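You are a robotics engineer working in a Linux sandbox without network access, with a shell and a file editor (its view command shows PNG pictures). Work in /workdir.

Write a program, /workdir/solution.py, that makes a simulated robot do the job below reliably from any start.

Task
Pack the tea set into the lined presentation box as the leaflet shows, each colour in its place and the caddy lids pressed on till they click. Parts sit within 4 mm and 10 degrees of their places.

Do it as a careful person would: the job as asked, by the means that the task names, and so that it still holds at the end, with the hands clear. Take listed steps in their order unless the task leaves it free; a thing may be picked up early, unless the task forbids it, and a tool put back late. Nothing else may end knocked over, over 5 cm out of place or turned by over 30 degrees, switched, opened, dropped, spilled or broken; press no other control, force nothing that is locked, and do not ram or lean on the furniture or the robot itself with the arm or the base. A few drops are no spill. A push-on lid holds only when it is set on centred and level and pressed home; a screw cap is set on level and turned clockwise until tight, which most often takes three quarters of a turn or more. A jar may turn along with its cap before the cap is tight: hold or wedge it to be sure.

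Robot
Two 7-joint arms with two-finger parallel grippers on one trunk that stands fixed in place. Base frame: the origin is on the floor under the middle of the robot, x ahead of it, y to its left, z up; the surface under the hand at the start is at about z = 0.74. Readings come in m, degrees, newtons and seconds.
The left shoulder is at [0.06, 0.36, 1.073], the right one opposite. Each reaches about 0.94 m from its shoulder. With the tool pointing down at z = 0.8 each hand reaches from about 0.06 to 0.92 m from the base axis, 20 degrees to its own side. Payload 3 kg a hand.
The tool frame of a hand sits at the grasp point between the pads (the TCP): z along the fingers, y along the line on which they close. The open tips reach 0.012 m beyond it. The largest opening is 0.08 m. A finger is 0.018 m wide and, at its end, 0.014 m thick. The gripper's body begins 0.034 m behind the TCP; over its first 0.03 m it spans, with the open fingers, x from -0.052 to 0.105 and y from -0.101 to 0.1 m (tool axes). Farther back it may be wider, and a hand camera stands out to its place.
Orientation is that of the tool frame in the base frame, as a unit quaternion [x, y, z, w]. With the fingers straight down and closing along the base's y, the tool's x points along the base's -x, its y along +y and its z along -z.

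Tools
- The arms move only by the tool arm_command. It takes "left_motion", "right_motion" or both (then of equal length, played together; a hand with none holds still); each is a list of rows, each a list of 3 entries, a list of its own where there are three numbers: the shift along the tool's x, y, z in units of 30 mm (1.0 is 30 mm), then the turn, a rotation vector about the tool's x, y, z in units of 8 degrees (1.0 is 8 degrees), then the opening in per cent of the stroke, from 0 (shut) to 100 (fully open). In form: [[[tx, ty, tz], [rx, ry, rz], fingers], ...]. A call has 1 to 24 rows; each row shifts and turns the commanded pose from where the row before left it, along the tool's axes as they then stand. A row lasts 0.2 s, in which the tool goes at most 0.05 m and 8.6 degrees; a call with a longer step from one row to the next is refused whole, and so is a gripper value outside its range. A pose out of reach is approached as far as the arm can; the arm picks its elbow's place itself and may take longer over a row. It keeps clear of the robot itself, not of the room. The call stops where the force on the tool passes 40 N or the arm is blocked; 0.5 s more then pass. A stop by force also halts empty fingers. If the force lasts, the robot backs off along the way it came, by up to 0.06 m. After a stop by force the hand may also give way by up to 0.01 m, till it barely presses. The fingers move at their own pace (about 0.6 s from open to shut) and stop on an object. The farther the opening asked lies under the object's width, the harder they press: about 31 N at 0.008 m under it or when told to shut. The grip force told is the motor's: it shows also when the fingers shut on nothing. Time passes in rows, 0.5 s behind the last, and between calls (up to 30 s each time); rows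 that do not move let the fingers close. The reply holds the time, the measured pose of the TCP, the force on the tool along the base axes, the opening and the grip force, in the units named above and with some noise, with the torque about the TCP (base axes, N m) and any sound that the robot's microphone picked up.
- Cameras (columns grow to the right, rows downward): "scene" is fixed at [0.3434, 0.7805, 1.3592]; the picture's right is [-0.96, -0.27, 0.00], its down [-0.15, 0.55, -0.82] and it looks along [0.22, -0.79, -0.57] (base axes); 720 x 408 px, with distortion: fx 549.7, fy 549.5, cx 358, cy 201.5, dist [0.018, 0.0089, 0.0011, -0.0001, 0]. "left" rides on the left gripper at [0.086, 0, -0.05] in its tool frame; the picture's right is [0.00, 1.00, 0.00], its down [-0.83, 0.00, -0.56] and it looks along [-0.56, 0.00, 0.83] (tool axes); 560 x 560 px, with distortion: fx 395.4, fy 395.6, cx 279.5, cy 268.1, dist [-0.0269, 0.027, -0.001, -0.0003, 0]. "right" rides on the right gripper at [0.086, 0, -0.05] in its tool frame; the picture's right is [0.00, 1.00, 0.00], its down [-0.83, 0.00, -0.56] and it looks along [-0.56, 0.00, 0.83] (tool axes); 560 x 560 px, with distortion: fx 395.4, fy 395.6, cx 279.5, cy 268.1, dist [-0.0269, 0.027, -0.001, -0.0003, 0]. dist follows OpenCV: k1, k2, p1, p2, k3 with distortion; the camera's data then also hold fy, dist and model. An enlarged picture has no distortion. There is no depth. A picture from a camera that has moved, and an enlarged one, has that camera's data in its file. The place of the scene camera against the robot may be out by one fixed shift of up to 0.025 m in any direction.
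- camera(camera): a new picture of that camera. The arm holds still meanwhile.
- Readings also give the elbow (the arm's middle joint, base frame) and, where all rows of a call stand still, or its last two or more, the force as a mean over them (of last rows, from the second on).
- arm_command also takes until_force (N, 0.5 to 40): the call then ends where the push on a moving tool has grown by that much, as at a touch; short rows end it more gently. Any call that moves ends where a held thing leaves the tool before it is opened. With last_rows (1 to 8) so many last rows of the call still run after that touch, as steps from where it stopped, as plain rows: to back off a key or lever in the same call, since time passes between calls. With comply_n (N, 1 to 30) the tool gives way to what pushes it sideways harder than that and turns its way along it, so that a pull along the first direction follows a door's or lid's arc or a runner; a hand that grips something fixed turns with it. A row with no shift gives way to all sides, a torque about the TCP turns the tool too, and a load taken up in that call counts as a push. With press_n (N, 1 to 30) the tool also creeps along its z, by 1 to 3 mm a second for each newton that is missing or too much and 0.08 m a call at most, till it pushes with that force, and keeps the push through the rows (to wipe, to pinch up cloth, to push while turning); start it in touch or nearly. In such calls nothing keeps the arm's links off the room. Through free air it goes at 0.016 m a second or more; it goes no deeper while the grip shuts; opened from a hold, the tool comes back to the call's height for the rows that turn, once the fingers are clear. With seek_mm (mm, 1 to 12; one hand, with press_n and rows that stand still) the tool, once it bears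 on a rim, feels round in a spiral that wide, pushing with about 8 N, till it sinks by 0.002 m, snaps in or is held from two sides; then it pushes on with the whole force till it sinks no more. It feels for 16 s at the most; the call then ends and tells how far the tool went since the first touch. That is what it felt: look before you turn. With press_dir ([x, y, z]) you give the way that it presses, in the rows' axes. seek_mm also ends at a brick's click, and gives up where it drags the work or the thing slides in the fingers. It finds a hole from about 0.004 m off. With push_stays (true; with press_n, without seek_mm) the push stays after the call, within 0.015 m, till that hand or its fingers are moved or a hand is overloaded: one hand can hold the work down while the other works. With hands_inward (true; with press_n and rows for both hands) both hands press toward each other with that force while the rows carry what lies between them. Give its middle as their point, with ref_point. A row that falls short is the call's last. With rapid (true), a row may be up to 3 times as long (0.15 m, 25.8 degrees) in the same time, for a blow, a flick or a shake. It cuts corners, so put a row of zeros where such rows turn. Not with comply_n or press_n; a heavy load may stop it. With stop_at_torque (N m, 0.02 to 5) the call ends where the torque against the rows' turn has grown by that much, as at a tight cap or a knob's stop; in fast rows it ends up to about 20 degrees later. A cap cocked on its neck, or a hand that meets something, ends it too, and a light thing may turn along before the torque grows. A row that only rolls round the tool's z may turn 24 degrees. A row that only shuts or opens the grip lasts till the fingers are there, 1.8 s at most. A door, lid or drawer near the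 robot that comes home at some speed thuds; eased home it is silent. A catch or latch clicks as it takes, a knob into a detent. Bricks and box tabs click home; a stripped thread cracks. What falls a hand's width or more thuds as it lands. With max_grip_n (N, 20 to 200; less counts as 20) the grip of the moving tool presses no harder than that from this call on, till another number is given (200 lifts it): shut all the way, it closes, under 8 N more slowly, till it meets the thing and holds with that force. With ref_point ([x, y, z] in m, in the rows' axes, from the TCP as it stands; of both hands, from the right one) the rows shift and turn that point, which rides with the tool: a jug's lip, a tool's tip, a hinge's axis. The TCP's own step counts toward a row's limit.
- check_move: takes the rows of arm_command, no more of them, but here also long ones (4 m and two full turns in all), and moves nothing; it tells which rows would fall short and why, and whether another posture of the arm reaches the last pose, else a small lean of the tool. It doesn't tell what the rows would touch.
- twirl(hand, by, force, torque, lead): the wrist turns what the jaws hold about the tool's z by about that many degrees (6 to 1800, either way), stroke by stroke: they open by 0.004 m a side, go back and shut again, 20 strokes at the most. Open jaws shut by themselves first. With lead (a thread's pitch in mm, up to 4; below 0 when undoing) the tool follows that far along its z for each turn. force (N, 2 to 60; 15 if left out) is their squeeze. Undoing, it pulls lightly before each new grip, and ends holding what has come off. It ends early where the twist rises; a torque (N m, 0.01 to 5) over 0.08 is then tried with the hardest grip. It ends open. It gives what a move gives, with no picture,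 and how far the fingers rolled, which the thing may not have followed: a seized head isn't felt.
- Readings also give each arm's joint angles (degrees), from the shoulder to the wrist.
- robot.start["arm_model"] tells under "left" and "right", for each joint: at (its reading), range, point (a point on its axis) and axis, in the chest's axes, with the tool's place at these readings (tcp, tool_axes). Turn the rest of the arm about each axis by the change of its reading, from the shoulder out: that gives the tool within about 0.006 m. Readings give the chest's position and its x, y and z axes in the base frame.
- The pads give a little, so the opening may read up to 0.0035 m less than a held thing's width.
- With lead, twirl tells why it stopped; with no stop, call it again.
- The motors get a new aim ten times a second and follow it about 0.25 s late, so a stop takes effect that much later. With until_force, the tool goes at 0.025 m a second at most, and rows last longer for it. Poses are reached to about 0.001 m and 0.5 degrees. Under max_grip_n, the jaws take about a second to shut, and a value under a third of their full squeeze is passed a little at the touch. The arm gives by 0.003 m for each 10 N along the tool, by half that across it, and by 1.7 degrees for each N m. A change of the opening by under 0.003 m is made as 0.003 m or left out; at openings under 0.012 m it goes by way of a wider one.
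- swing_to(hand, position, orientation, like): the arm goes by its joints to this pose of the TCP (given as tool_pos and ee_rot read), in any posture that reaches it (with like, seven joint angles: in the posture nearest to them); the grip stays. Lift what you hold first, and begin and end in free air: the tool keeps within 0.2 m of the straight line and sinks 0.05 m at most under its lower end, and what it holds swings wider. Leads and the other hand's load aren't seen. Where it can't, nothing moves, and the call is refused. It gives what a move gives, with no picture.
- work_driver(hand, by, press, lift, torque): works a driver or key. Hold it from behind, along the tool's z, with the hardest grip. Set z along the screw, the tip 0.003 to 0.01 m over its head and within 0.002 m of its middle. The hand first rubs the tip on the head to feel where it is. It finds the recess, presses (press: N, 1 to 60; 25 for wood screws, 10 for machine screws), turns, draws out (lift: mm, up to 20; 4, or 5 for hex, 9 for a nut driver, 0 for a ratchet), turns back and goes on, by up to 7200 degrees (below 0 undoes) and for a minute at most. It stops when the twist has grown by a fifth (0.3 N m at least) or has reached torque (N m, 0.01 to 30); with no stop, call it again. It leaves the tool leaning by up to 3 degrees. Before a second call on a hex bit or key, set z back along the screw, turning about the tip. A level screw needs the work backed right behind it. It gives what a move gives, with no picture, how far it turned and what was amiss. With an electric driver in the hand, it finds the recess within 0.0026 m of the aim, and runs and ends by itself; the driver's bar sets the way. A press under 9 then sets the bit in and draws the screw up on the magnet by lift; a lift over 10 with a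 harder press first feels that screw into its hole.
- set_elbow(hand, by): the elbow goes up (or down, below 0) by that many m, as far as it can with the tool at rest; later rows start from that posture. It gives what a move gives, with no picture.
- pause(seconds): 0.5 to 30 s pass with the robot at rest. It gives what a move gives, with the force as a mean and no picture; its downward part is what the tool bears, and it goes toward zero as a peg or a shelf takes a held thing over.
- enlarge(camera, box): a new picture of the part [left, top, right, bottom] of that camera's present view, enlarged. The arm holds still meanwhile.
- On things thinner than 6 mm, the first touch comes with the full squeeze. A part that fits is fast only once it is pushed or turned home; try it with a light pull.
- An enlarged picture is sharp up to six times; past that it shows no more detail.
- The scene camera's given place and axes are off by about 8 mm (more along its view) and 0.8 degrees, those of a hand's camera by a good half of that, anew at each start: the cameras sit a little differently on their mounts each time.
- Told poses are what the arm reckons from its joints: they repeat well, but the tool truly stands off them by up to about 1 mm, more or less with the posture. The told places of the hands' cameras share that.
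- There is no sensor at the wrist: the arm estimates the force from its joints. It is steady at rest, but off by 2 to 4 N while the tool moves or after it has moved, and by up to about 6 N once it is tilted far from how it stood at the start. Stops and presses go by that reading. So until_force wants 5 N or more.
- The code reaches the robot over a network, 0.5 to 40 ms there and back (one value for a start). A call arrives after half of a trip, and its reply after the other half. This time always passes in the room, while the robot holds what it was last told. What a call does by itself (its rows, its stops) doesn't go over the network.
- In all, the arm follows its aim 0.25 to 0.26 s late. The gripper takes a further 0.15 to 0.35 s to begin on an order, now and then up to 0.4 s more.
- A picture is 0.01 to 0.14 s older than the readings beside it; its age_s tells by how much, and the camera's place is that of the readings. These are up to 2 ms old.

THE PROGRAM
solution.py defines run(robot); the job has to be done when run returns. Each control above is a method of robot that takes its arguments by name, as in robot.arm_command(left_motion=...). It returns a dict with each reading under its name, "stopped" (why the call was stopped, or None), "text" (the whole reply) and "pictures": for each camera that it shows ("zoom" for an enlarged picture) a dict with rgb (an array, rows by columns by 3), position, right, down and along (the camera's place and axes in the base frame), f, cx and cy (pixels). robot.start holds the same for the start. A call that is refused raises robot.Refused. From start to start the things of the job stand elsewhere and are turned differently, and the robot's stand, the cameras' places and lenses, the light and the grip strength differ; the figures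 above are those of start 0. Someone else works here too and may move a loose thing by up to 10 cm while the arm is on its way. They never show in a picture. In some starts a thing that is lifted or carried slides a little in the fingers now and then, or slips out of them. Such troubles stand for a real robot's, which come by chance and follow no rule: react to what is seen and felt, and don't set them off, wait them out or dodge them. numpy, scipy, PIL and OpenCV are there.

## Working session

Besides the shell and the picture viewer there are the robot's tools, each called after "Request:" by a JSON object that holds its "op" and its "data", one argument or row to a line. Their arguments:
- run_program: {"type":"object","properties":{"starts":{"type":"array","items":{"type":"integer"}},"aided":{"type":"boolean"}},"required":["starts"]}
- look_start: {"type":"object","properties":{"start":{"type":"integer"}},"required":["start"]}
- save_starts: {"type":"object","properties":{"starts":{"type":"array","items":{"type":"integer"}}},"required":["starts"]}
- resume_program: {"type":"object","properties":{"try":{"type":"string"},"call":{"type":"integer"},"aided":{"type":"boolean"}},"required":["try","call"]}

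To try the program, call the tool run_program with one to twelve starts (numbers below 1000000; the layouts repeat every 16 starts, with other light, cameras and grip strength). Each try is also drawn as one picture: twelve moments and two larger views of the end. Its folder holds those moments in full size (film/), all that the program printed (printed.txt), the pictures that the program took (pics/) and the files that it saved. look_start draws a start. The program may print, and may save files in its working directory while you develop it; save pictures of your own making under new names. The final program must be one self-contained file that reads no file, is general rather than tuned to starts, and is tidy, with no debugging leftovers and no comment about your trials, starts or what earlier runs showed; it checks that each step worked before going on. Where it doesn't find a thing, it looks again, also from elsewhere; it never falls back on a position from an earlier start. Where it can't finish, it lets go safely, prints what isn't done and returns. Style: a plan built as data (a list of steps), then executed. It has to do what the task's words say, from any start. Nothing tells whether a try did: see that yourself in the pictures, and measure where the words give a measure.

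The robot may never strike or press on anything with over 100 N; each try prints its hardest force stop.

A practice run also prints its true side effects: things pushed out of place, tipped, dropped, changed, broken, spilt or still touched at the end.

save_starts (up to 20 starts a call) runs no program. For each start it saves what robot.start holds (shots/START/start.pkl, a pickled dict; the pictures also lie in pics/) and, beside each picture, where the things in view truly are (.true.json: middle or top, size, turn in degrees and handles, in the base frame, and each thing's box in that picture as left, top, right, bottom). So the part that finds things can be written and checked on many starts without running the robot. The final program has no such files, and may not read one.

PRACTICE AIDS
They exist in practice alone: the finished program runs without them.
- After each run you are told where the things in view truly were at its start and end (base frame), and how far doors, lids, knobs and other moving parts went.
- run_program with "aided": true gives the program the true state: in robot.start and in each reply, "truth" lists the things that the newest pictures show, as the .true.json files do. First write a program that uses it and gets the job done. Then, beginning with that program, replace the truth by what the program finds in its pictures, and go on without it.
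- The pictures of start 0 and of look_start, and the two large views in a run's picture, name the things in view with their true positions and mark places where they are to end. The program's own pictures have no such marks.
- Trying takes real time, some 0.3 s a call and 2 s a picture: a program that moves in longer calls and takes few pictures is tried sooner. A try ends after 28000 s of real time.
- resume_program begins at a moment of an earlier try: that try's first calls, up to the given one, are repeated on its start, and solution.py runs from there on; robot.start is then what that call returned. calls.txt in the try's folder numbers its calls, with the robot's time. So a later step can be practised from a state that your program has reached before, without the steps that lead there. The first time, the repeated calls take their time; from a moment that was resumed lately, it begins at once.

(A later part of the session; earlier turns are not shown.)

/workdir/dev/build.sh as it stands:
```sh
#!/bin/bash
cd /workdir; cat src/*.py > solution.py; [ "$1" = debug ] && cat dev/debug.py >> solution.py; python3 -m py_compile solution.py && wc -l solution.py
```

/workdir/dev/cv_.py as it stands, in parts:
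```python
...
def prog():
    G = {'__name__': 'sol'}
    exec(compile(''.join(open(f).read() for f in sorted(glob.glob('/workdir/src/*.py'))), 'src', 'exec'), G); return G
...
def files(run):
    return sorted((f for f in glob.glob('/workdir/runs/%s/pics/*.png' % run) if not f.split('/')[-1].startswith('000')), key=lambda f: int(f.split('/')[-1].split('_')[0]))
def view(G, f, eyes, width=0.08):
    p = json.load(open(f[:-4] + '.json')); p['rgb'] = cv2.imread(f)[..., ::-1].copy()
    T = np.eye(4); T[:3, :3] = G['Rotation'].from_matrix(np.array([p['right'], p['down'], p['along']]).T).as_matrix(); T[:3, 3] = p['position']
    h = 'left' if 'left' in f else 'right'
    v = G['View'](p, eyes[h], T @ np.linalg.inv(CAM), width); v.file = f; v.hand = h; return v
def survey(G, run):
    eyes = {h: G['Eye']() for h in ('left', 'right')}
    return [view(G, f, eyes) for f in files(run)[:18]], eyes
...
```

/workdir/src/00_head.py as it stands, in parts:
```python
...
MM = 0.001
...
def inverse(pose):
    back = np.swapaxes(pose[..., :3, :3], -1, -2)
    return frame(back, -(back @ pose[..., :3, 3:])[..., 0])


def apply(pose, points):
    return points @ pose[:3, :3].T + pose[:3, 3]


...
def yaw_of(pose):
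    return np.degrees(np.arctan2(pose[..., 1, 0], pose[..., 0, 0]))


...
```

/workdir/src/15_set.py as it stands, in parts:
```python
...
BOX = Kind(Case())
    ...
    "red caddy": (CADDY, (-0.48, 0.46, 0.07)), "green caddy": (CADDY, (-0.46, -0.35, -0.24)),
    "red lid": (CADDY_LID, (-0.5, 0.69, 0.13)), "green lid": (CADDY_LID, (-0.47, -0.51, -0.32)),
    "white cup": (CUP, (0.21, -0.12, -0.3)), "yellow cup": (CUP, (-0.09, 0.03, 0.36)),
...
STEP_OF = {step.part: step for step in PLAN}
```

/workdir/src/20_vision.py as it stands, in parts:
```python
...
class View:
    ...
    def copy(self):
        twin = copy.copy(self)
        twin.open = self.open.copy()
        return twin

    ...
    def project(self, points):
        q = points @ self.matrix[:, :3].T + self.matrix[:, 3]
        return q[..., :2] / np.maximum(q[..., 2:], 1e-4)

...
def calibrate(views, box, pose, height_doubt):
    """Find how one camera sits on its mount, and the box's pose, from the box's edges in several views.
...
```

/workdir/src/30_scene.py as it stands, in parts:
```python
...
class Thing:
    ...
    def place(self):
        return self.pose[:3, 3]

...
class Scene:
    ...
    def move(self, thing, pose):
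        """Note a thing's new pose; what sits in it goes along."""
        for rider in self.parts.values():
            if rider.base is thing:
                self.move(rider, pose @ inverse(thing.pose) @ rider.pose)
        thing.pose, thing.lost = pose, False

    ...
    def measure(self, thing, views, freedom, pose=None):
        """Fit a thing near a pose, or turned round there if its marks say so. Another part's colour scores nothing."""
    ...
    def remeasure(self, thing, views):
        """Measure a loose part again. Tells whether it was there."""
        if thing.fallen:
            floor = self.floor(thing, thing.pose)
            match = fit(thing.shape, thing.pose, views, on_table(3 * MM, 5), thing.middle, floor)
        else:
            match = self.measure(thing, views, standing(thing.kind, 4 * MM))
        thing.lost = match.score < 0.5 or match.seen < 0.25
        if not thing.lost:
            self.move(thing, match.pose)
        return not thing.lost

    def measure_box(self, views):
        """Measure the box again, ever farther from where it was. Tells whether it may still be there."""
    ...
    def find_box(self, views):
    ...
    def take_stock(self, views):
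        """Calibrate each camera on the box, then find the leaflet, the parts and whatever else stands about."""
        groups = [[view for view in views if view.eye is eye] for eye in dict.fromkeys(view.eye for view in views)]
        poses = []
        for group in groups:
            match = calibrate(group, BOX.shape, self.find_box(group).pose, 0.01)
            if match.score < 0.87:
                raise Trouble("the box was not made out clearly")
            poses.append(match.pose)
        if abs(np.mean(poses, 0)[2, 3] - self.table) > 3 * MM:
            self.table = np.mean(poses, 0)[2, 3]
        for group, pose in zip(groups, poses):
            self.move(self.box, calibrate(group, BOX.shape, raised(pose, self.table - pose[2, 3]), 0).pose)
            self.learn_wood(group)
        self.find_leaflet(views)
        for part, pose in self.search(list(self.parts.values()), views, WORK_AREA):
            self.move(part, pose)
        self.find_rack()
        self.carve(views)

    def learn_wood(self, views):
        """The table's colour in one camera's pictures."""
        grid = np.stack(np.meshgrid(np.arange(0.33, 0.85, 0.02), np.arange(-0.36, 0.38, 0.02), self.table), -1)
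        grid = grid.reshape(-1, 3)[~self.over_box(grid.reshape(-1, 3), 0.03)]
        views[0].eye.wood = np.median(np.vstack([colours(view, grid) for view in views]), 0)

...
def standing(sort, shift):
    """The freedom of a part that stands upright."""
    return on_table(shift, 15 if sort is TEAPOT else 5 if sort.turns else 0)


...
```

```bash
cd /workdir; dev/build.sh; python3 dev/lint.py; python3 -c "import solution"; rm -rf src_bak_c15; cp -r src src_bak_c15; md5sum solution.py
```

```text
2405 solution.py
unused local patches total
unused local patches count
unused local patches total
unused local patches count
unused def run
unused arg outline eye
fd09cbe3da69766829acad6cf648efa9  solution.py
```

Request:
{"op": "run_program", "data": {
  "starts": [148,149,150,151,152,153,154,155,156,157,158,159],
  "aided": false
}}

```text
start 148: the program ran to its end; ended at 742 s after 387 calls; force stops 0; side effects: none; picture: runs/038_start148/film.png
truly, at the start (base frame, m): lined presentation box middle [0.68, 0.05, 0.759], turned -90.0 degrees; tasting cup middle [0.646, 0.36, 0.754], turned 33.0 degrees; tasting cup middle [0.432, 0.247, 0.754], turned -170.0 degrees; tasting cup middle [0.732, 0.35, 0.754], turned -136.0 degrees; tasting cup middle [0.522, 0.269, 0.754], turned 161.0 degrees; tasting cup middle [0.838, 0.199, 0.754], turned 70.0 degrees; tasting cup middle [0.457, 0.082, 0.754], turned -158.0 degrees; little teapot middle [0.834, 0.305, 0.765], turned -75.0 degrees; little teapot lid middle [0.939, 0.351, 0.754], turned -95.0 degrees; sharing pitcher middle [0.845, 0.097, 0.764], turned 7.0 degrees; tea strainer middle [0.84, -0.009, 0.75], turned 99.0 degrees; sample caddy middle [0.7, -0.244, 0.765], turned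 -176.0 degrees; sample caddy middle [0.81, -0.315, 0.765], turned 179.0 degrees; cup coaster middle [0.781, -0.171, 0.772], turned -87.0 degrees; cup coaster middle [0.782, -0.196, 0.772], turned -87.0 degrees; cup coaster middle [0.784, -0.221, 0.772], turned -87.0 degrees
truly, at the end (base frame, m): lined presentation box middle [0.68, 0.05, 0.759], turned -90.0 degrees; tasting cup middle [0.669, 0.179, 0.764], turned 123.0 degrees; tasting cup middle [0.669, 0.115, 0.764], turned -155.0 degrees; tasting cup middle [0.668, 0.049, 0.764], turned -146.0 degrees; tasting cup middle [0.606, 0.178, 0.764], turned 121.0 degrees; tasting cup middle [0.607, 0.114, 0.764], turned 55.0 degrees; tasting cup middle [0.606, 0.05, 0.764], turned -147.0 degrees; little teapot middle [0.744, 0.086, 0.775], turned -90.0 degrees; little teapot lid middle [0.745, 0.079, 0.804], turned -91.0 degrees; sharing pitcher middle [0.744, -0.012, 0.774], turned 179.0 degrees; tea strainer middle [0.744, -0.012, 0.796], turned -21.0 degrees; sample caddy middle [0.745, 0.181, 0.775], turned -117.0 degrees; sample caddy middle [0.745, -0.08, 0.775], turned -165.0 degrees; cup coaster middle [0.672, -0.036, 0.777], turned -90.0 degrees; cup coaster middle [0.672, -0.062, 0.777], turned -90.0 degrees; cup coaster middle [0.672, -0.011, 0.777], turned -90.0 degrees
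the scoop has to be taken anew
The tea set is packed.

start 149: the program ran to its end; ended at 633 s after 323 calls; force stops 0; side effects: none; picture: runs/038_start149/film.png
truly, at the start (base frame, m): lined presentation box middle [0.63, 0.0, 0.759], turned -90.0 degrees; tasting cup middle [0.413, 0.175, 0.754], turned 46.0 degrees; tasting cup middle [0.631, 0.303, 0.754], turned -153.0 degrees; tasting cup middle [0.704, 0.211, 0.754], turned 93.0 degrees; tasting cup middle [0.536, 0.266, 0.754], turned -164.0 degrees; tasting cup middle [0.864, 0.299, 0.754], turned 134.0 degrees; tasting cup middle [0.402, 0.26, 0.754], turned -12.0 degrees; little teapot middle [0.73, 0.307, 0.765], turned -61.0 degrees; little teapot lid middle [0.785, 0.093, 0.754], turned -92.0 degrees; sharing pitcher middle [0.799, 0.034, 0.764], turned 179.0 degrees; tea strainer middle [0.794, -0.141, 0.75], turned 77.0 degrees; sample caddy middle [0.406, -0.151, 0.765], turned 160.0 degrees; sample caddy middle [0.437, -0.074, 0.765], turned -118.0 degrees; cup coaster middle [0.708, -0.234, 0.772], turned -95.0 degrees; cup coaster middle [0.706, -0.259, 0.772], turned -95.0 degrees; cup coaster middle [0.704, -0.284, 0.772], turned -95.0 degrees
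truly, at the end (base frame, m): lined presentation box middle [0.63, 0.0, 0.759], turned -90.0 degrees; tasting cup middle [0.618, 0.129, 0.764], turned -39.0 degrees; tasting cup middle [0.617, 0.064, 0.764], turned -174.0 degrees; tasting cup middle [0.619, 0.0, 0.764], turned 112.0 degrees; tasting cup middle [0.556, 0.127, 0.764], turned 156.0 degrees; tasting cup middle [0.556, 0.064, 0.764], turned -7.0 degrees; tasting cup middle [0.556, 0.001, 0.764], turned -117.0 degrees; little teapot middle [0.694, 0.035, 0.775], turned -90.0 degrees; little teapot lid middle [0.694, 0.028, 0.804], turned -87.0 degrees; sharing pitcher middle [0.694, -0.062, 0.774], turned 179.0 degrees; tea strainer middle [0.695, -0.061, 0.796], turned 102.0 degrees; sample caddy middle [0.695, 0.132, 0.775], turned -140.0 degrees; sample caddy middle [0.695, -0.131, 0.775], turned -59.0 degrees; cup coaster middle [0.622, -0.137, 0.777], turned -90.0 degrees; cup coaster middle [0.622, -0.061, 0.777], turned -90.0 degrees; cup coaster middle [0.622, -0.111, 0.777], turned -90.0 degrees
The tea set is packed.

start 150: the program ran to its end; ended at 651 s after 328 calls; force stops 0; side effects: none; picture: runs/038_start150/film.png
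truly, at the start (base frame, m): lined presentation box middle [0.517, -0.06, 0.759], turned 170.0 degrees; tasting cup middle [0.673, 0.186, 0.754], turned 179.0 degrees; tasting cup middle [0.598, 0.149, 0.754], turned -173.0 degrees; tasting cup middle [0.509, 0.169, 0.754], turned 5.0 degrees; tasting cup middle [0.593, 0.222, 0.754], turned 165.0 degrees; tasting cup middle [0.78, -0.038, 0.754], turned -92.0 degrees; tasting cup middle [0.383, 0.176, 0.754], turned 37.0 degrees; little teapot middle [0.847, 0.235, 0.765], turned 55.0 degrees; little teapot lid middle [0.818, 0.042, 0.754], turned 76.0 degrees; sharing pitcher middle [0.77, 0.134, 0.764], turned -12.0 degrees; tea strainer middle [0.85, -0.09, 0.75], turned 90.0 degrees; sample caddy middle [0.545, -0.308, 0.765], turned 124.0 degrees; sample caddy middle [0.931, -0.357, 0.765], turned 51.0 degrees; cup coaster middle [0.815, -0.262, 0.772], turned -112.0 degrees; cup coaster middle [0.805, -0.285, 0.772], turned -112.0 degrees; cup coaster middle [0.796, -0.309, 0.772], turned -112.0 degrees
truly, at the end (base frame, m): lined presentation box middle [0.517, -0.06, 0.759], turned 170.0 degrees; tasting cup middle [0.646, -0.072, 0.764], turned 88.0 degrees; tasting cup middle [0.582, -0.061, 0.764], turned -134.0 degrees; tasting cup middle [0.52, -0.049, 0.764], turned -15.0 degrees; tasting cup middle [0.657, -0.01, 0.764], turned -126.0 degrees; tasting cup middle [0.594, 0.001, 0.764], turned -47.0 degrees; tasting cup middle [0.53, 0.012, 0.764], turned 107.0 degrees; little teapot middle [0.539, -0.129, 0.775], turned 169.0 degrees; little teapot lid middle [0.533, -0.128, 0.804], turned 170.0 degrees; sharing pitcher middle [0.444, -0.112, 0.774], turned 81.0 degrees; tea strainer middle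 [0.443, -0.112, 0.796], turned -105.0 degrees; sample caddy middle [0.635, -0.147, 0.775], turned 144.0 degrees; sample caddy middle [0.377, -0.1, 0.775], turned -99.0 degrees; cup coaster middle [0.41, -0.032, 0.777], turned 170.0 degrees; cup coaster middle [0.458, -0.041, 0.777], turned -10.0 degrees; cup coaster middle [0.384, -0.027, 0.777], turned 169.0 degrees
The tea set is packed.

start 151: the program ran to its end; ended at 674 s after 341 calls; force stops 0; side effects: none; picture: runs/038_start151/film.png
truly, at the start (base frame, m): lined presentation box middle [0.632, -0.1, 0.759], turned -90.0 degrees; tasting cup middle [0.333, 0.086, 0.754], turned 46.0 degrees; tasting cup middle [0.586, 0.146, 0.754], turned -45.0 degrees; tasting cup middle [0.404, -0.011, 0.754], turned 11.0 degrees; tasting cup middle [0.475, 0.111, 0.754], turned 180.0 degrees; tasting cup middle [0.696, 0.122, 0.754], turned 116.0 degrees; tasting cup middle [0.46, -0.09, 0.754], turned -24.0 degrees; little teapot middle [0.837, 0.189, 0.765], turned 51.0 degrees; little teapot lid middle [0.782, 0.056, 0.754], turned -159.0 degrees; sharing pitcher middle [0.797, -0.03, 0.764], turned -73.0 degrees; tea strainer middle [0.465, -0.251, 0.75], turned 18.0 degrees; sample caddy middle [0.526, -0.386, 0.765], turned 170.0 degrees; sample caddy middle [0.391, -0.366, 0.765], turned -73.0 degrees; cup coaster middle [0.663, -0.31, 0.772], turned -81.0 degrees; cup coaster middle [0.667, -0.334, 0.772], turned -81.0 degrees; cup coaster middle [0.671, -0.359, 0.772], turned -81.0 degrees
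truly, at the end (base frame, m): lined presentation box middle [0.632, -0.1, 0.759], turned -90.0 degrees; tasting cup middle [0.619, 0.028, 0.764], turned 96.0 degrees; tasting cup middle [0.62, -0.036, 0.764], turned -5.0 degrees; tasting cup middle [0.62, -0.1, 0.764], turned 11.0 degrees; tasting cup middle [0.555, 0.027, 0.764], turned -144.0 degrees; tasting cup middle [0.558, -0.036, 0.764], turned 92.0 degrees; tasting cup middle [0.559, -0.101, 0.764], turned -34.0 degrees; little teapot middle [0.696, -0.066, 0.775], turned -90.0 degrees; little teapot lid middle [0.695, -0.072, 0.804], turned -90.0 degrees; sharing pitcher middle [0.696, -0.161, 0.774], turned -180.0 degrees; tea strainer middle [0.696, -0.161, 0.796], turned -6.0 degrees; sample caddy middle [0.695, 0.032, 0.775], turned -130.0 degrees; sample caddy middle [0.697, -0.23, 0.775], turned -53.0 degrees; cup coaster middle [0.625, -0.161, 0.777], turned -89.0 degrees; cup coaster middle [0.625, -0.211, 0.777], turned -89.0 degrees; cup coaster middle [0.625, -0.237, 0.777], turned -90.0 degrees
The tea set is packed.

start 152: the program ran to its end; ended at 660 s after 340 calls; force stops 0; side effects: none; picture: runs/038_start152/film.png
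truly, at the start (base frame, m): lined presentation box middle [0.63, 0.0, 0.759], turned -90.0 degrees; tasting cup middle [0.493, 0.304, 0.754], turned -120.0 degrees; tasting cup middle [0.578, 0.304, 0.754], turned 73.0 degrees; tasting cup middle [0.762, 0.274, 0.754], turned 110.0 degrees; tasting cup middle [0.39, 0.119, 0.754], turned 55.0 degrees; tasting cup middle [0.468, 0.116, 0.754], turned -104.0 degrees; tasting cup middle [0.582, 0.221, 0.754], turned -12.0 degrees; little teapot middle [0.853, 0.279, 0.765], turned -106.0 degrees; little teapot lid middle [0.69, 0.231, 0.754], turned 107.0 degrees; sharing pitcher middle [0.789, 0.038, 0.764], turned 160.0 degrees; tea strainer middle [0.8, -0.04, 0.75], turned 90.0 degrees; sample caddy middle [0.423, -0.014, 0.765], turned 62.0 degrees; sample caddy middle [0.374, -0.142, 0.765], turned 58.0 degrees; cup coaster middle [0.633, -0.253, 0.772], turned -92.0 degrees; cup coaster middle [0.632, -0.278, 0.772], turned -92.0 degrees; cup coaster middle [0.631, -0.303, 0.772], turned -92.0 degrees
truly, at the end (base frame, m): lined presentation box middle [0.63, 0.001, 0.759], turned -90.0 degrees; tasting cup middle [0.619, 0.13, 0.764], turned -29.0 degrees; tasting cup middle [0.618, 0.065, 0.764], turned 57.0 degrees; tasting cup middle [0.618, 0.001, 0.764], turned 109.0 degrees; tasting cup middle [0.555, 0.129, 0.764], turned 55.0 degrees; tasting cup middle [0.556, 0.065, 0.764], turned -100.0 degrees; tasting cup middle [0.555, 0.001, 0.764], turned -102.0 degrees; little teapot middle [0.695, 0.035, 0.776], turned -92.0 degrees; little teapot lid middle [0.694, 0.028, 0.805], turned -90.0 degrees; sharing pitcher middle [0.695, -0.061, 0.774], turned -179.0 degrees; tea strainer middle [0.694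, -0.061, 0.796], turned 70.0 degrees; sample caddy middle [0.695, 0.132, 0.775], turned 32.0 degrees; sample caddy middle [0.695, -0.131, 0.775], turned 108.0 degrees; cup coaster middle [0.622, -0.137, 0.777], turned -90.0 degrees; cup coaster middle [0.622, -0.062, 0.777], turned -90.0 degrees; cup coaster middle [0.622, -0.111, 0.777], turned -90.0 degrees
The tea set is packed.

start 153: the program ran to its end; ended at 631 s after 324 calls; force stops 0; side effects: none; picture: runs/038_start153/film.png
truly, at the start (base frame, m): lined presentation box middle [0.63, 0.1, 0.759], turned -90.0 degrees; tasting cup middle [0.786, 0.153, 0.754], turned -27.0 degrees; tasting cup middle [0.384, 0.188, 0.754], turned 96.0 degrees; tasting cup middle [0.64, 0.398, 0.754], turned 132.0 degrees; tasting cup middle [0.409, 0.098, 0.754], turned -78.0 degrees; tasting cup middle [0.534, 0.335, 0.754], turned -140.0 degrees; tasting cup middle [0.69, 0.316, 0.754], turned -109.0 degrees; little teapot middle [0.826, 0.4, 0.765], turned 57.0 degrees; little teapot lid middle [0.462, 0.176, 0.754], turned -111.0 degrees; sharing pitcher middle [0.795, 0.251, 0.764], turned 165.0 degrees; tea strainer middle [0.858, -0.186, 0.75], turned -116.0 degrees; sample caddy middle [0.476, 0.02, 0.765], turned -88.0 degrees; sample caddy middle [0.511, -0.153, 0.765], turned -167.0 degrees; cup coaster middle [0.722, -0.146, 0.772], turned -98.0 degrees; cup coaster middle [0.719, -0.171, 0.772], turned -98.0 degrees; cup coaster middle [0.715, -0.196, 0.772], turned -98.0 degrees
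truly, at the end (base frame, m): lined presentation box middle [0.63, 0.1, 0.759], turned -90.0 degrees; tasting cup middle [0.619, 0.229, 0.764], turned 34.0 degrees; tasting cup middle [0.619, 0.165, 0.764], turned 131.0 degrees; tasting cup middle [0.618, 0.101, 0.764], turned 137.0 degrees; tasting cup middle [0.556, 0.227, 0.764], turned -118.0 degrees; tasting cup middle [0.556, 0.164, 0.764], turned -139.0 degrees; tasting cup middle [0.557, 0.1, 0.764], turned -138.0 degrees; little teapot middle [0.694, 0.134, 0.775], turned -90.0 degrees; little teapot lid middle [0.694, 0.128, 0.804], turned -89.0 degrees; sharing pitcher middle [0.694, 0.038, 0.774], turned -180.0 degrees; tea strainer middle [0.695, 0.038, 0.796], turned -116.0 degrees; sample caddy middle [0.694, 0.23, 0.775], turned -48.0 degrees; sample caddy middle [0.694, -0.03, 0.775], turned -107.0 degrees; cup coaster middle [0.621, 0.038, 0.777], turned -91.0 degrees; cup coaster middle [0.622, -0.037, 0.777], turned -91.0 degrees; cup coaster middle [0.622, -0.012, 0.777], turned -90.0 degrees
The tea set is packed.

start 154: the program ran to its end; ended at 614 s after 329 calls; force stops 0; side effects: none; picture: runs/038_start154/film.png
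truly, at the start (base frame, m): lined presentation box middle [0.63, 0.0, 0.759], turned -90.0 degrees; tasting cup middle [0.437, 0.126, 0.754], turned -138.0 degrees; tasting cup middle [0.449, 0.236, 0.754], turned -76.0 degrees; tasting cup middle [0.679, 0.258, 0.754], turned 86.0 degrees; tasting cup middle [0.562, 0.22, 0.754], turned -9.0 degrees; tasting cup middle [0.773, 0.215, 0.754], turned -104.0 degrees; tasting cup middle [0.603, 0.303, 0.754], turned 0.0 degrees; little teapot middle [0.88, 0.3, 0.765], turned -80.0 degrees; little teapot lid middle [0.793, 0.145, 0.754], turned -115.0 degrees; sharing pitcher middle [0.8, 0.064, 0.764], turned -179.0 degrees; tea strainer middle [0.787, -0.099, 0.75], turned 93.0 degrees; sample caddy middle [0.372, -0.125, 0.765], turned -4.0 degrees; sample caddy middle [0.452, -0.204, 0.765], turned -18.0 degrees; cup coaster middle [0.597, -0.217, 0.772], turned -89.0 degrees; cup coaster middle [0.598, -0.242, 0.772], turned -89.0 degrees; cup coaster middle [0.598, -0.267, 0.772], turned -89.0 degrees
truly, at the end (base frame, m): lined presentation box middle [0.63, 0.0, 0.759], turned -90.0 degrees; tasting cup middle [0.619, 0.129, 0.764], turned -48.0 degrees; tasting cup middle [0.618, 0.065, 0.764], turned -62.0 degrees; tasting cup middle [0.618, 0.001, 0.764], turned 96.0 degrees; tasting cup middle [0.556, 0.128, 0.764], turned -110.0 degrees; tasting cup middle [0.557, 0.064, 0.764], turned -94.0 degrees; tasting cup middle [0.555, 0.0, 0.764], turned -6.0 degrees; little teapot middle [0.694, 0.036, 0.775], turned -92.0 degrees; little teapot lid middle [0.695, 0.028, 0.804], turned -87.0 degrees; sharing pitcher middle [0.694, -0.062, 0.774], turned 178.0 degrees; tea strainer middle [0.694,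 -0.062, 0.796], turned 104.0 degrees; sample caddy middle [0.694, 0.131, 0.775], turned 26.0 degrees; sample caddy middle [0.695, -0.131, 0.775], turned 41.0 degrees; cup coaster middle [0.622, -0.112, 0.777], turned -90.0 degrees; cup coaster middle [0.623, -0.138, 0.777], turned -90.0 degrees; bamboo tea scoop middle [0.552, -0.098, 0.76], turned -90.0 degrees
The tea set is packed.

start 155: the program ran to its end; ended at 754 s after 387 calls; force stops 0; side effects: none; picture: runs/038_start155/film.png
truly, at the start (base frame, m): lined presentation box middle [0.68, -0.05, 0.759], turned -90.0 degrees; tasting cup middle [0.62, 0.156, 0.754], turned 91.0 degrees; tasting cup middle [0.528, -0.144, 0.754], turned -179.0 degrees; tasting cup middle [0.765, 0.272, 0.754], turned 10.0 degrees; tasting cup middle [0.659, 0.227, 0.754], turned -161.0 degrees; tasting cup middle [0.745, 0.178, 0.754], turned 81.0 degrees; tasting cup middle [0.434, 0.114, 0.754], turned -66.0 degrees; little teapot middle [0.853, 0.239, 0.765], turned 71.0 degrees; little teapot lid middle [0.833, 0.096, 0.754], turned 92.0 degrees; sharing pitcher middle [0.84, 0.006, 0.764], turned 106.0 degrees; tea strainer middle [0.838, -0.115, 0.75], turned 95.0 degrees; sample caddy middle [0.522, 0.09, 0.765], turned 125.0 degrees; sample caddy middle [0.584, -0.32, 0.765], turned -85.0 degrees; cup coaster middle [0.762, -0.252, 0.772], turned -87.0 degrees; cup coaster middle [0.763, -0.277, 0.772], turned -87.0 degrees; cup coaster middle [0.764, -0.302, 0.772], turned -87.0 degrees
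truly, at the end (base frame, m): lined presentation box middle [0.68, -0.05, 0.759], turned -90.0 degrees; tasting cup middle [0.667, 0.078, 0.764], turned 31.0 degrees; tasting cup middle [0.667, 0.014, 0.764], turned -108.0 degrees; tasting cup middle [0.669, -0.05, 0.764], turned 9.0 degrees; tasting cup middle [0.606, 0.077, 0.764], turned 160.0 degrees; tasting cup middle [0.606, 0.014, 0.764], turned 96.0 degrees; tasting cup middle [0.605, -0.049, 0.764], turned -56.0 degrees; little teapot middle [0.745, -0.015, 0.776], turned -91.0 degrees; little teapot lid middle [0.745, -0.022, 0.805], turned -90.0 degrees; sharing pitcher middle [0.744, -0.113, 0.774], turned -179.0 degrees; tea strainer middle [0.745, -0.113, 0.796], turned 95.0 degrees; sample caddy middle [0.744, 0.082, 0.775], turned 175.0 degrees; sample caddy middle [0.745, -0.18, 0.775], turned -78.0 degrees; cup coaster middle [0.672, -0.187, 0.777], turned -90.0 degrees; cup coaster middle [0.673, -0.162, 0.777], turned -90.0 degrees; cup coaster middle [0.673, -0.137, 0.777], turned 90.0 degrees
the green caddy slipped out of the fingers
the yellow cup could not be gripped
The tea set is packed.

start 156: the program ran to its end; ended at 641 s after 334 calls; force stops 0; side effects: none; picture: runs/038_start156/film.png
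truly, at the start (base frame, m): lined presentation box middle [0.63, 0.0, 0.759], turned -90.0 degrees; tasting cup middle [0.502, 0.267, 0.754], turned -40.0 degrees; tasting cup middle [0.459, 0.074, 0.754], turned -174.0 degrees; tasting cup middle [0.944, 0.287, 0.754], turned 158.0 degrees; tasting cup middle [0.588, 0.321, 0.754], turned 36.0 degrees; tasting cup middle [0.584, 0.231, 0.754], turned -118.0 degrees; tasting cup middle [0.672, 0.235, 0.754], turned 77.0 degrees; little teapot middle [0.794, 0.202, 0.765], turned -93.0 degrees; little teapot lid middle [0.812, 0.119, 0.754], turned -175.0 degrees; sharing pitcher middle [0.785, -0.147, 0.764], turned 100.0 degrees; tea strainer middle [0.796, -0.004, 0.75], turned 80.0 degrees; sample caddy middle [0.42, -0.01, 0.765], turned 52.0 degrees; sample caddy middle [0.411, -0.317, 0.765], turned -62.0 degrees; cup coaster middle [0.656, -0.267, 0.772], turned -104.0 degrees; cup coaster middle [0.65, -0.291, 0.772], turned -104.0 degrees; cup coaster middle [0.644, -0.316, 0.772], turned -104.0 degrees
truly, at the end (base frame, m): lined presentation box middle [0.63, 0.0, 0.759], turned -90.0 degrees; tasting cup middle [0.618, 0.128, 0.764], turned -45.0 degrees; tasting cup middle [0.618, 0.063, 0.764], turned 145.0 degrees; tasting cup middle [0.618, 0.0, 0.764], turned -102.0 degrees; tasting cup middle [0.556, 0.127, 0.764], turned -3.0 degrees; tasting cup middle [0.556, 0.063, 0.764], turned 176.0 degrees; tasting cup middle [0.557, 0.0, 0.764], turned 62.0 degrees; little teapot middle [0.694, 0.035, 0.775], turned -90.0 degrees; little teapot lid middle [0.693, 0.028, 0.804], turned -91.0 degrees; sharing pitcher middle [0.694, -0.062, 0.774], turned -179.0 degrees; tea strainer middle [0.694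, -0.063, 0.796], turned 74.0 degrees; sample caddy middle [0.695, 0.132, 0.775], turned 52.0 degrees; sample caddy middle [0.695, -0.131, 0.775], turned -11.0 degrees; cup coaster middle [0.621, -0.136, 0.777], turned -90.0 degrees; cup coaster middle [0.622, -0.086, 0.777], turned -90.0 degrees; cup coaster middle [0.623, -0.062, 0.777], turned -90.0 degrees
The tea set is packed.

start 157: the program ran to its end; ended at 703 s after 356 calls; force stops 0; side effects: none; picture: runs/038_start157/film.png
truly, at the start (base frame, m): lined presentation box middle [0.63, 0.0, 0.759], turned -90.0 degrees; tasting cup middle [0.531, 0.317, 0.754], turned -15.0 degrees; tasting cup middle [0.44, 0.133, 0.754], turned -175.0 degrees; tasting cup middle [0.66, 0.293, 0.754], turned -127.0 degrees; tasting cup middle [0.381, 0.228, 0.754], turned 55.0 degrees; tasting cup middle [0.698, 0.212, 0.754], turned 99.0 degrees; tasting cup middle [0.537, 0.219, 0.754], turned 116.0 degrees; little teapot middle [0.79, 0.311, 0.765], turned -21.0 degrees; little teapot lid middle [0.801, 0.046, 0.754], turned 112.0 degrees; sharing pitcher middle [0.783, 0.2, 0.764], turned -1.0 degrees; tea strainer middle [0.797, -0.065, 0.75], turned 87.0 degrees; sample caddy middle [0.384, -0.065, 0.765], turned -12.0 degrees; sample caddy middle [0.468, -0.126, 0.765], turned 175.0 degrees; cup coaster middle [0.614, -0.203, 0.772], turned -84.0 degrees; cup coaster middle [0.617, -0.227, 0.772], turned -84.0 degrees; cup coaster middle [0.62, -0.252, 0.772], turned -84.0 degrees
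truly, at the end (base frame, m): lined presentation box middle [0.63, 0.0, 0.759], turned -90.0 degrees; tasting cup middle [0.618, 0.128, 0.764], turned -35.0 degrees; tasting cup middle [0.618, 0.064, 0.764], turned 176.0 degrees; tasting cup middle [0.618, -0.001, 0.764], turned -117.0 degrees; tasting cup middle [0.556, 0.128, 0.764], turned 6.0 degrees; tasting cup middle [0.556, 0.063, 0.764], turned 44.0 degrees; tasting cup middle [0.556, 0.0, 0.764], turned 26.0 degrees; little teapot middle [0.695, 0.034, 0.775], turned -89.0 degrees; little teapot lid middle [0.695, 0.027, 0.804], turned -91.0 degrees; sharing pitcher middle [0.696, -0.063, 0.774], turned -180.0 degrees; tea strainer middle [0.695, -0.063, 0.796], turned 86.0 degrees; sample caddy middle [0.695, 0.132, 0.775], turned 13.0 degrees; sample caddy middle [0.695, -0.13, 0.775], turned 115.0 degrees; cup coaster middle [0.623, -0.062, 0.777], turned -90.0 degrees; cup coaster middle [0.623, -0.137, 0.777], turned -90.0 degrees; cup coaster middle [0.623, -0.111, 0.777], turned -90.0 degrees
the pitcher is not where it was
The tea set is packed.

start 158: the program ran to its end; ended at 669 s after 334 calls; force stops 0; side effects: none; picture: runs/038_start158/film.png
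truly, at the start (base frame, m): lined presentation box middle [0.629, -0.042, 0.759], turned -88.0 degrees; tasting cup middle [0.9, 0.225, 0.754], turned -108.0 degrees; tasting cup middle [0.455, 0.079, 0.754], turned 102.0 degrees; tasting cup middle [0.571, 0.178, 0.754], turned -89.0 degrees; tasting cup middle [0.655, 0.178, 0.754], turned 141.0 degrees; tasting cup middle [0.374, 0.127, 0.754], turned -45.0 degrees; little teapot middle [0.76, 0.235, 0.765], turned -28.0 degrees; little teapot lid middle [0.644, 0.253, 0.754], turned -17.0 degrees; sharing pitcher middle [0.797, 0.009, 0.764], turned 179.0 degrees; tea strainer middle [0.79, -0.107, 0.75], turned 90.0 degrees; sample caddy middle [0.574, -0.334, 0.765], turned 112.0 degrees; sample caddy middle [0.496, -0.322, 0.765], turned -62.0 degrees; cup coaster middle [0.735, -0.305, 0.772], turned -92.0 degrees; cup coaster middle [0.734, -0.33, 0.772], turned -92.0 degrees; cup coaster middle [0.733, -0.355, 0.772], turned -92.0 degrees; cup coaster middle [0.733, -0.38, 0.772], turned -92.0 degrees
truly, at the end (base frame, m): lined presentation box middle [0.629, -0.042, 0.759], turned -88.0 degrees; tasting cup middle [0.612, 0.085, 0.764], turned 144.0 degrees; tasting cup middle [0.615, 0.021, 0.764], turned 129.0 degrees; tasting cup middle [0.617, -0.042, 0.764], turned 19.0 degrees; tasting cup middle [0.551, 0.084, 0.764], turned 173.0 degrees; tasting cup middle [0.553, 0.019, 0.764], turned 168.0 degrees; tasting cup middle [0.554, -0.044, 0.764], turned -93.0 degrees; little teapot middle [0.692, -0.006, 0.775], turned -89.0 degrees; little teapot lid middle [0.692, -0.012, 0.804], turned -88.0 degrees; sharing pitcher middle [0.694, -0.102, 0.774], turned -178.0 degrees; tea strainer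 middle [0.694, -0.103, 0.796], turned 91.0 degrees; sample caddy middle [0.689, 0.092, 0.775], turned 174.0 degrees; sample caddy middle [0.697, -0.171, 0.775], turned -62.0 degrees; cup coaster middle [0.624, -0.18, 0.777], turned -89.0 degrees; cup coaster middle [0.622, -0.104, 0.777], turned -88.0 degrees; cup coaster middle [0.623, -0.13, 0.777], turned 92.0 degrees
The tea set is packed.

start 159: the program ran to its end; ended at 655 s after 333 calls; force stops 0; side effects: none; picture: runs/038_start159/film.png
truly, at the start (base frame, m): lined presentation box middle [0.63, -0.05, 0.759], turned -90.0 degrees; tasting cup middle [0.52, 0.256, 0.754], turned -37.0 degrees; tasting cup middle [0.445, 0.001, 0.754], turned 127.0 degrees; tasting cup middle [0.707, 0.245, 0.754], turned 90.0 degrees; tasting cup middle [0.426, 0.1, 0.754], turned 50.0 degrees; tasting cup middle [0.702, 0.173, 0.754], turned 95.0 degrees; tasting cup middle [0.619, 0.173, 0.754], turned 112.0 degrees; little teapot middle [0.787, 0.204, 0.765], turned -99.0 degrees; little teapot lid middle [0.886, 0.231, 0.754], turned 45.0 degrees; sharing pitcher middle [0.787, 0.053, 0.764], turned -168.0 degrees; tea strainer middle [0.858, -0.325, 0.75], turned 93.0 degrees; sample caddy middle [0.453, -0.324, 0.765], turned -19.0 degrees; sample caddy middle [0.471, -0.254, 0.765], turned 82.0 degrees; cup coaster middle [0.714, -0.271, 0.772], turned -98.0 degrees; cup coaster middle [0.711, -0.296, 0.772], turned -98.0 degrees; cup coaster middle [0.707, -0.32, 0.772], turned -98.0 degrees
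truly, at the end (base frame, m): lined presentation box middle [0.63, -0.05, 0.759], turned -90.0 degrees; tasting cup middle [0.618, 0.014, 0.764], turned 117.0 degrees; tasting cup middle [0.618, -0.05, 0.764], turned 101.0 degrees; tasting cup middle [0.557, 0.078, 0.764], turned 10.0 degrees; tasting cup middle [0.556, 0.015, 0.764], turned 75.0 degrees; tasting cup middle [0.556, -0.049, 0.764], turned 13.0 degrees; little teapot middle [0.694, -0.015, 0.775], turned -90.0 degrees; little teapot lid middle [0.693, -0.021, 0.804], turned -89.0 degrees; sharing pitcher middle [0.694, -0.112, 0.774], turned 179.0 degrees; tea strainer middle [0.694, -0.112, 0.796], turned 98.0 degrees; sample caddy middle [0.694, 0.081, 0.775], turned 71.0 degrees; sample caddy middle [0.695, -0.181, 0.775], turned 82.0 degrees; cup coaster middle [0.622, -0.162, 0.777], turned -90.0 degrees; cup coaster middle [0.622, -0.137, 0.777], turned -90.0 degrees; cup coaster middle [0.621, -0.187, 0.777], turned -90.0 degrees; cup coaster middle [0.623, -0.111, 0.777], turned -90.0 degrees
The tea set is packed.
```

```bash
cd /workdir/dev; cat > end2.py <<'E'
"""end2.py BATCH: the last views of each run of a clean build, laid into the box's frame; lids and scoop measured"""
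from cv_ import *
G = prog(); globals().update({k: G[k] for k in ('level', 'fit', 'MM', 'standing', 'yaw_of', 'apply', 'inverse', 'calibrate', 'BOX', 'on_table', 'STEP_OF', 'RISE', 'raised')})
ims = []
for run in sorted(r for r in os.listdir('/workdir/runs') if r.startswith(sys.argv[1])):
    vs, eyes = survey(G, run); s = G['Scene'](); last = [view(G, f, eyes) for f in files(run)[-3:]]
    g = [v for v in vs if v.hand == last[0].hand]; s.move(s.box, calibrate(g, BOX.shape, s.find_box(g).pose, 0).pose); s.learn_wood(g)
    for v in last: v.place()
    for st in G['PLAN']: s.move(s[st.part], s.seat(st)); s[st.part].base = s[st.base]
    s.measure_box(last); line = run
    for n in ('red lid', 'green lid', 'scoop'):
        seat = s.seat(STEP_OF[n]); m = s.measure(s[n], last, standing(s[n].kind, 3 * MM) + [[0, 0, 4 * MM, 0, 0, 0]], seat); o = inverse(seat) @ m.pose
        line += ' | %s %.2f %s %.0f' % (n, m.score, np.round(o[:3, 3] * 1e3, 1).tolist(), yaw_of(o))
    print(line, flush=True)
    v = min(last, key=lambda v: np.linalg.norm((v.origin - s.box.place)[:2])); X, Y = np.meshgrid(np.arange(-190, 190) * MM, np.arange(135, -135, -1) * MM)
    px = v.project(apply(s.box.pose, np.stack([X, Y, 0 * X + .035], -1))).astype(np.float32)
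    ims.append(cv2.putText(cv2.remap(v.image, px, None, cv2.INTER_LINEAR).astype(np.uint8)[..., ::-1].copy(), run.split('start')[1], (4, 16), 0, .55, (255, 255, 255), 2))
while len(ims) % 4: ims.append(0 * ims[0])
cv2.imwrite('a.png', np.vstack([np.hstack(ims[k:k + 4]) for k in range(0, len(ims), 4)]))
E
export OMP_NUM_THREADS=1 OPENBLAS_NUM_THREADS=1; python3 end2.py 038
```

```text
038_start148 | red lid 0.70 [-0.3, 0.9, -0.3] -0 | green lid 0.84 [-0.4, 0.8, 1.6] -0 | scoop 0.98 [0.1, -1.0, -0.3] 0
038_start149 | red lid 0.68 [-0.6, 1.0, -0.1] 0 | green lid 0.72 [0.3, 0.8, 0.5] 0 | scoop 0.98 [0.3, -0.0, 1.0] -0
038_start150 | red lid 0.67 [-0.8, 0.2, 0.0] 0 | green lid 0.79 [-0.4, 0.0, 1.7] 0 | scoop 0.95 [-0.6, -0.1, -0.2] -0
038_start151 | red lid 0.89 [-2.1, 0.2, -0.2] -0 | green lid 0.82 [-1.0, 0.6, 1.1] -0 | scoop 0.98 [0.1, -0.2, -0.5] -0
038_start152 | red lid 0.66 [-0.8, 0.9, 0.1] -0 | green lid 0.72 [1.1, 1.0, -0.8] -0 | scoop 0.98 [0.1, -0.3, -0.4] -0
038_start153 | red lid 0.69 [0.6, 0.1, 0.1] 0 | green lid 0.78 [-0.3, 0.2, -0.6] 0 | scoop 0.99 [0.4, 0.4, -0.4] 0
038_start154 | red lid 0.85 [-1.1, 0.7, 0.1] 0 | green lid 0.68 [0.1, 0.8, 0.1] 0 | scoop 0.96 [0.1, -0.4, -1.3] -0
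038_start155 | red lid 0.72 [-1.4, 0.6, -0.8] -0 | green lid 0.71 [-0.3, 0.5, 0.1] -0 | scoop 0.96 [-0.9, 0.2, -0.2] -0
038_start156 | red lid 0.88 [-1.6, 1.5, 0.2] 0 | green lid 0.71 [0.5, 1.1, -0.2] 0 | scoop 0.98 [-0.3, -0.3, -0.4] 0
038_start157 | red lid 0.64 [-0.7, 0.8, -0.2] 0 | green lid 0.72 [-0.1, 0.7, -0.4] 0 | scoop 0.98 [0.8, -0.0, -0.9] -0
038_start158 | red lid 0.88 [-1.9, 0.2, 0.7] 0 | green lid 0.70 [0.4, 1.3, -1.0] 0 | scoop 0.97 [0.5, -0.8, -0.5] 0
038_start159 | red lid 0.79 [-0.1, 0.7, 0.5] 0 | green lid 0.68 [0.5, 0.8, -0.7] 0 | scoop 0.98 [0.5, -0.5, 0.1] 0
```

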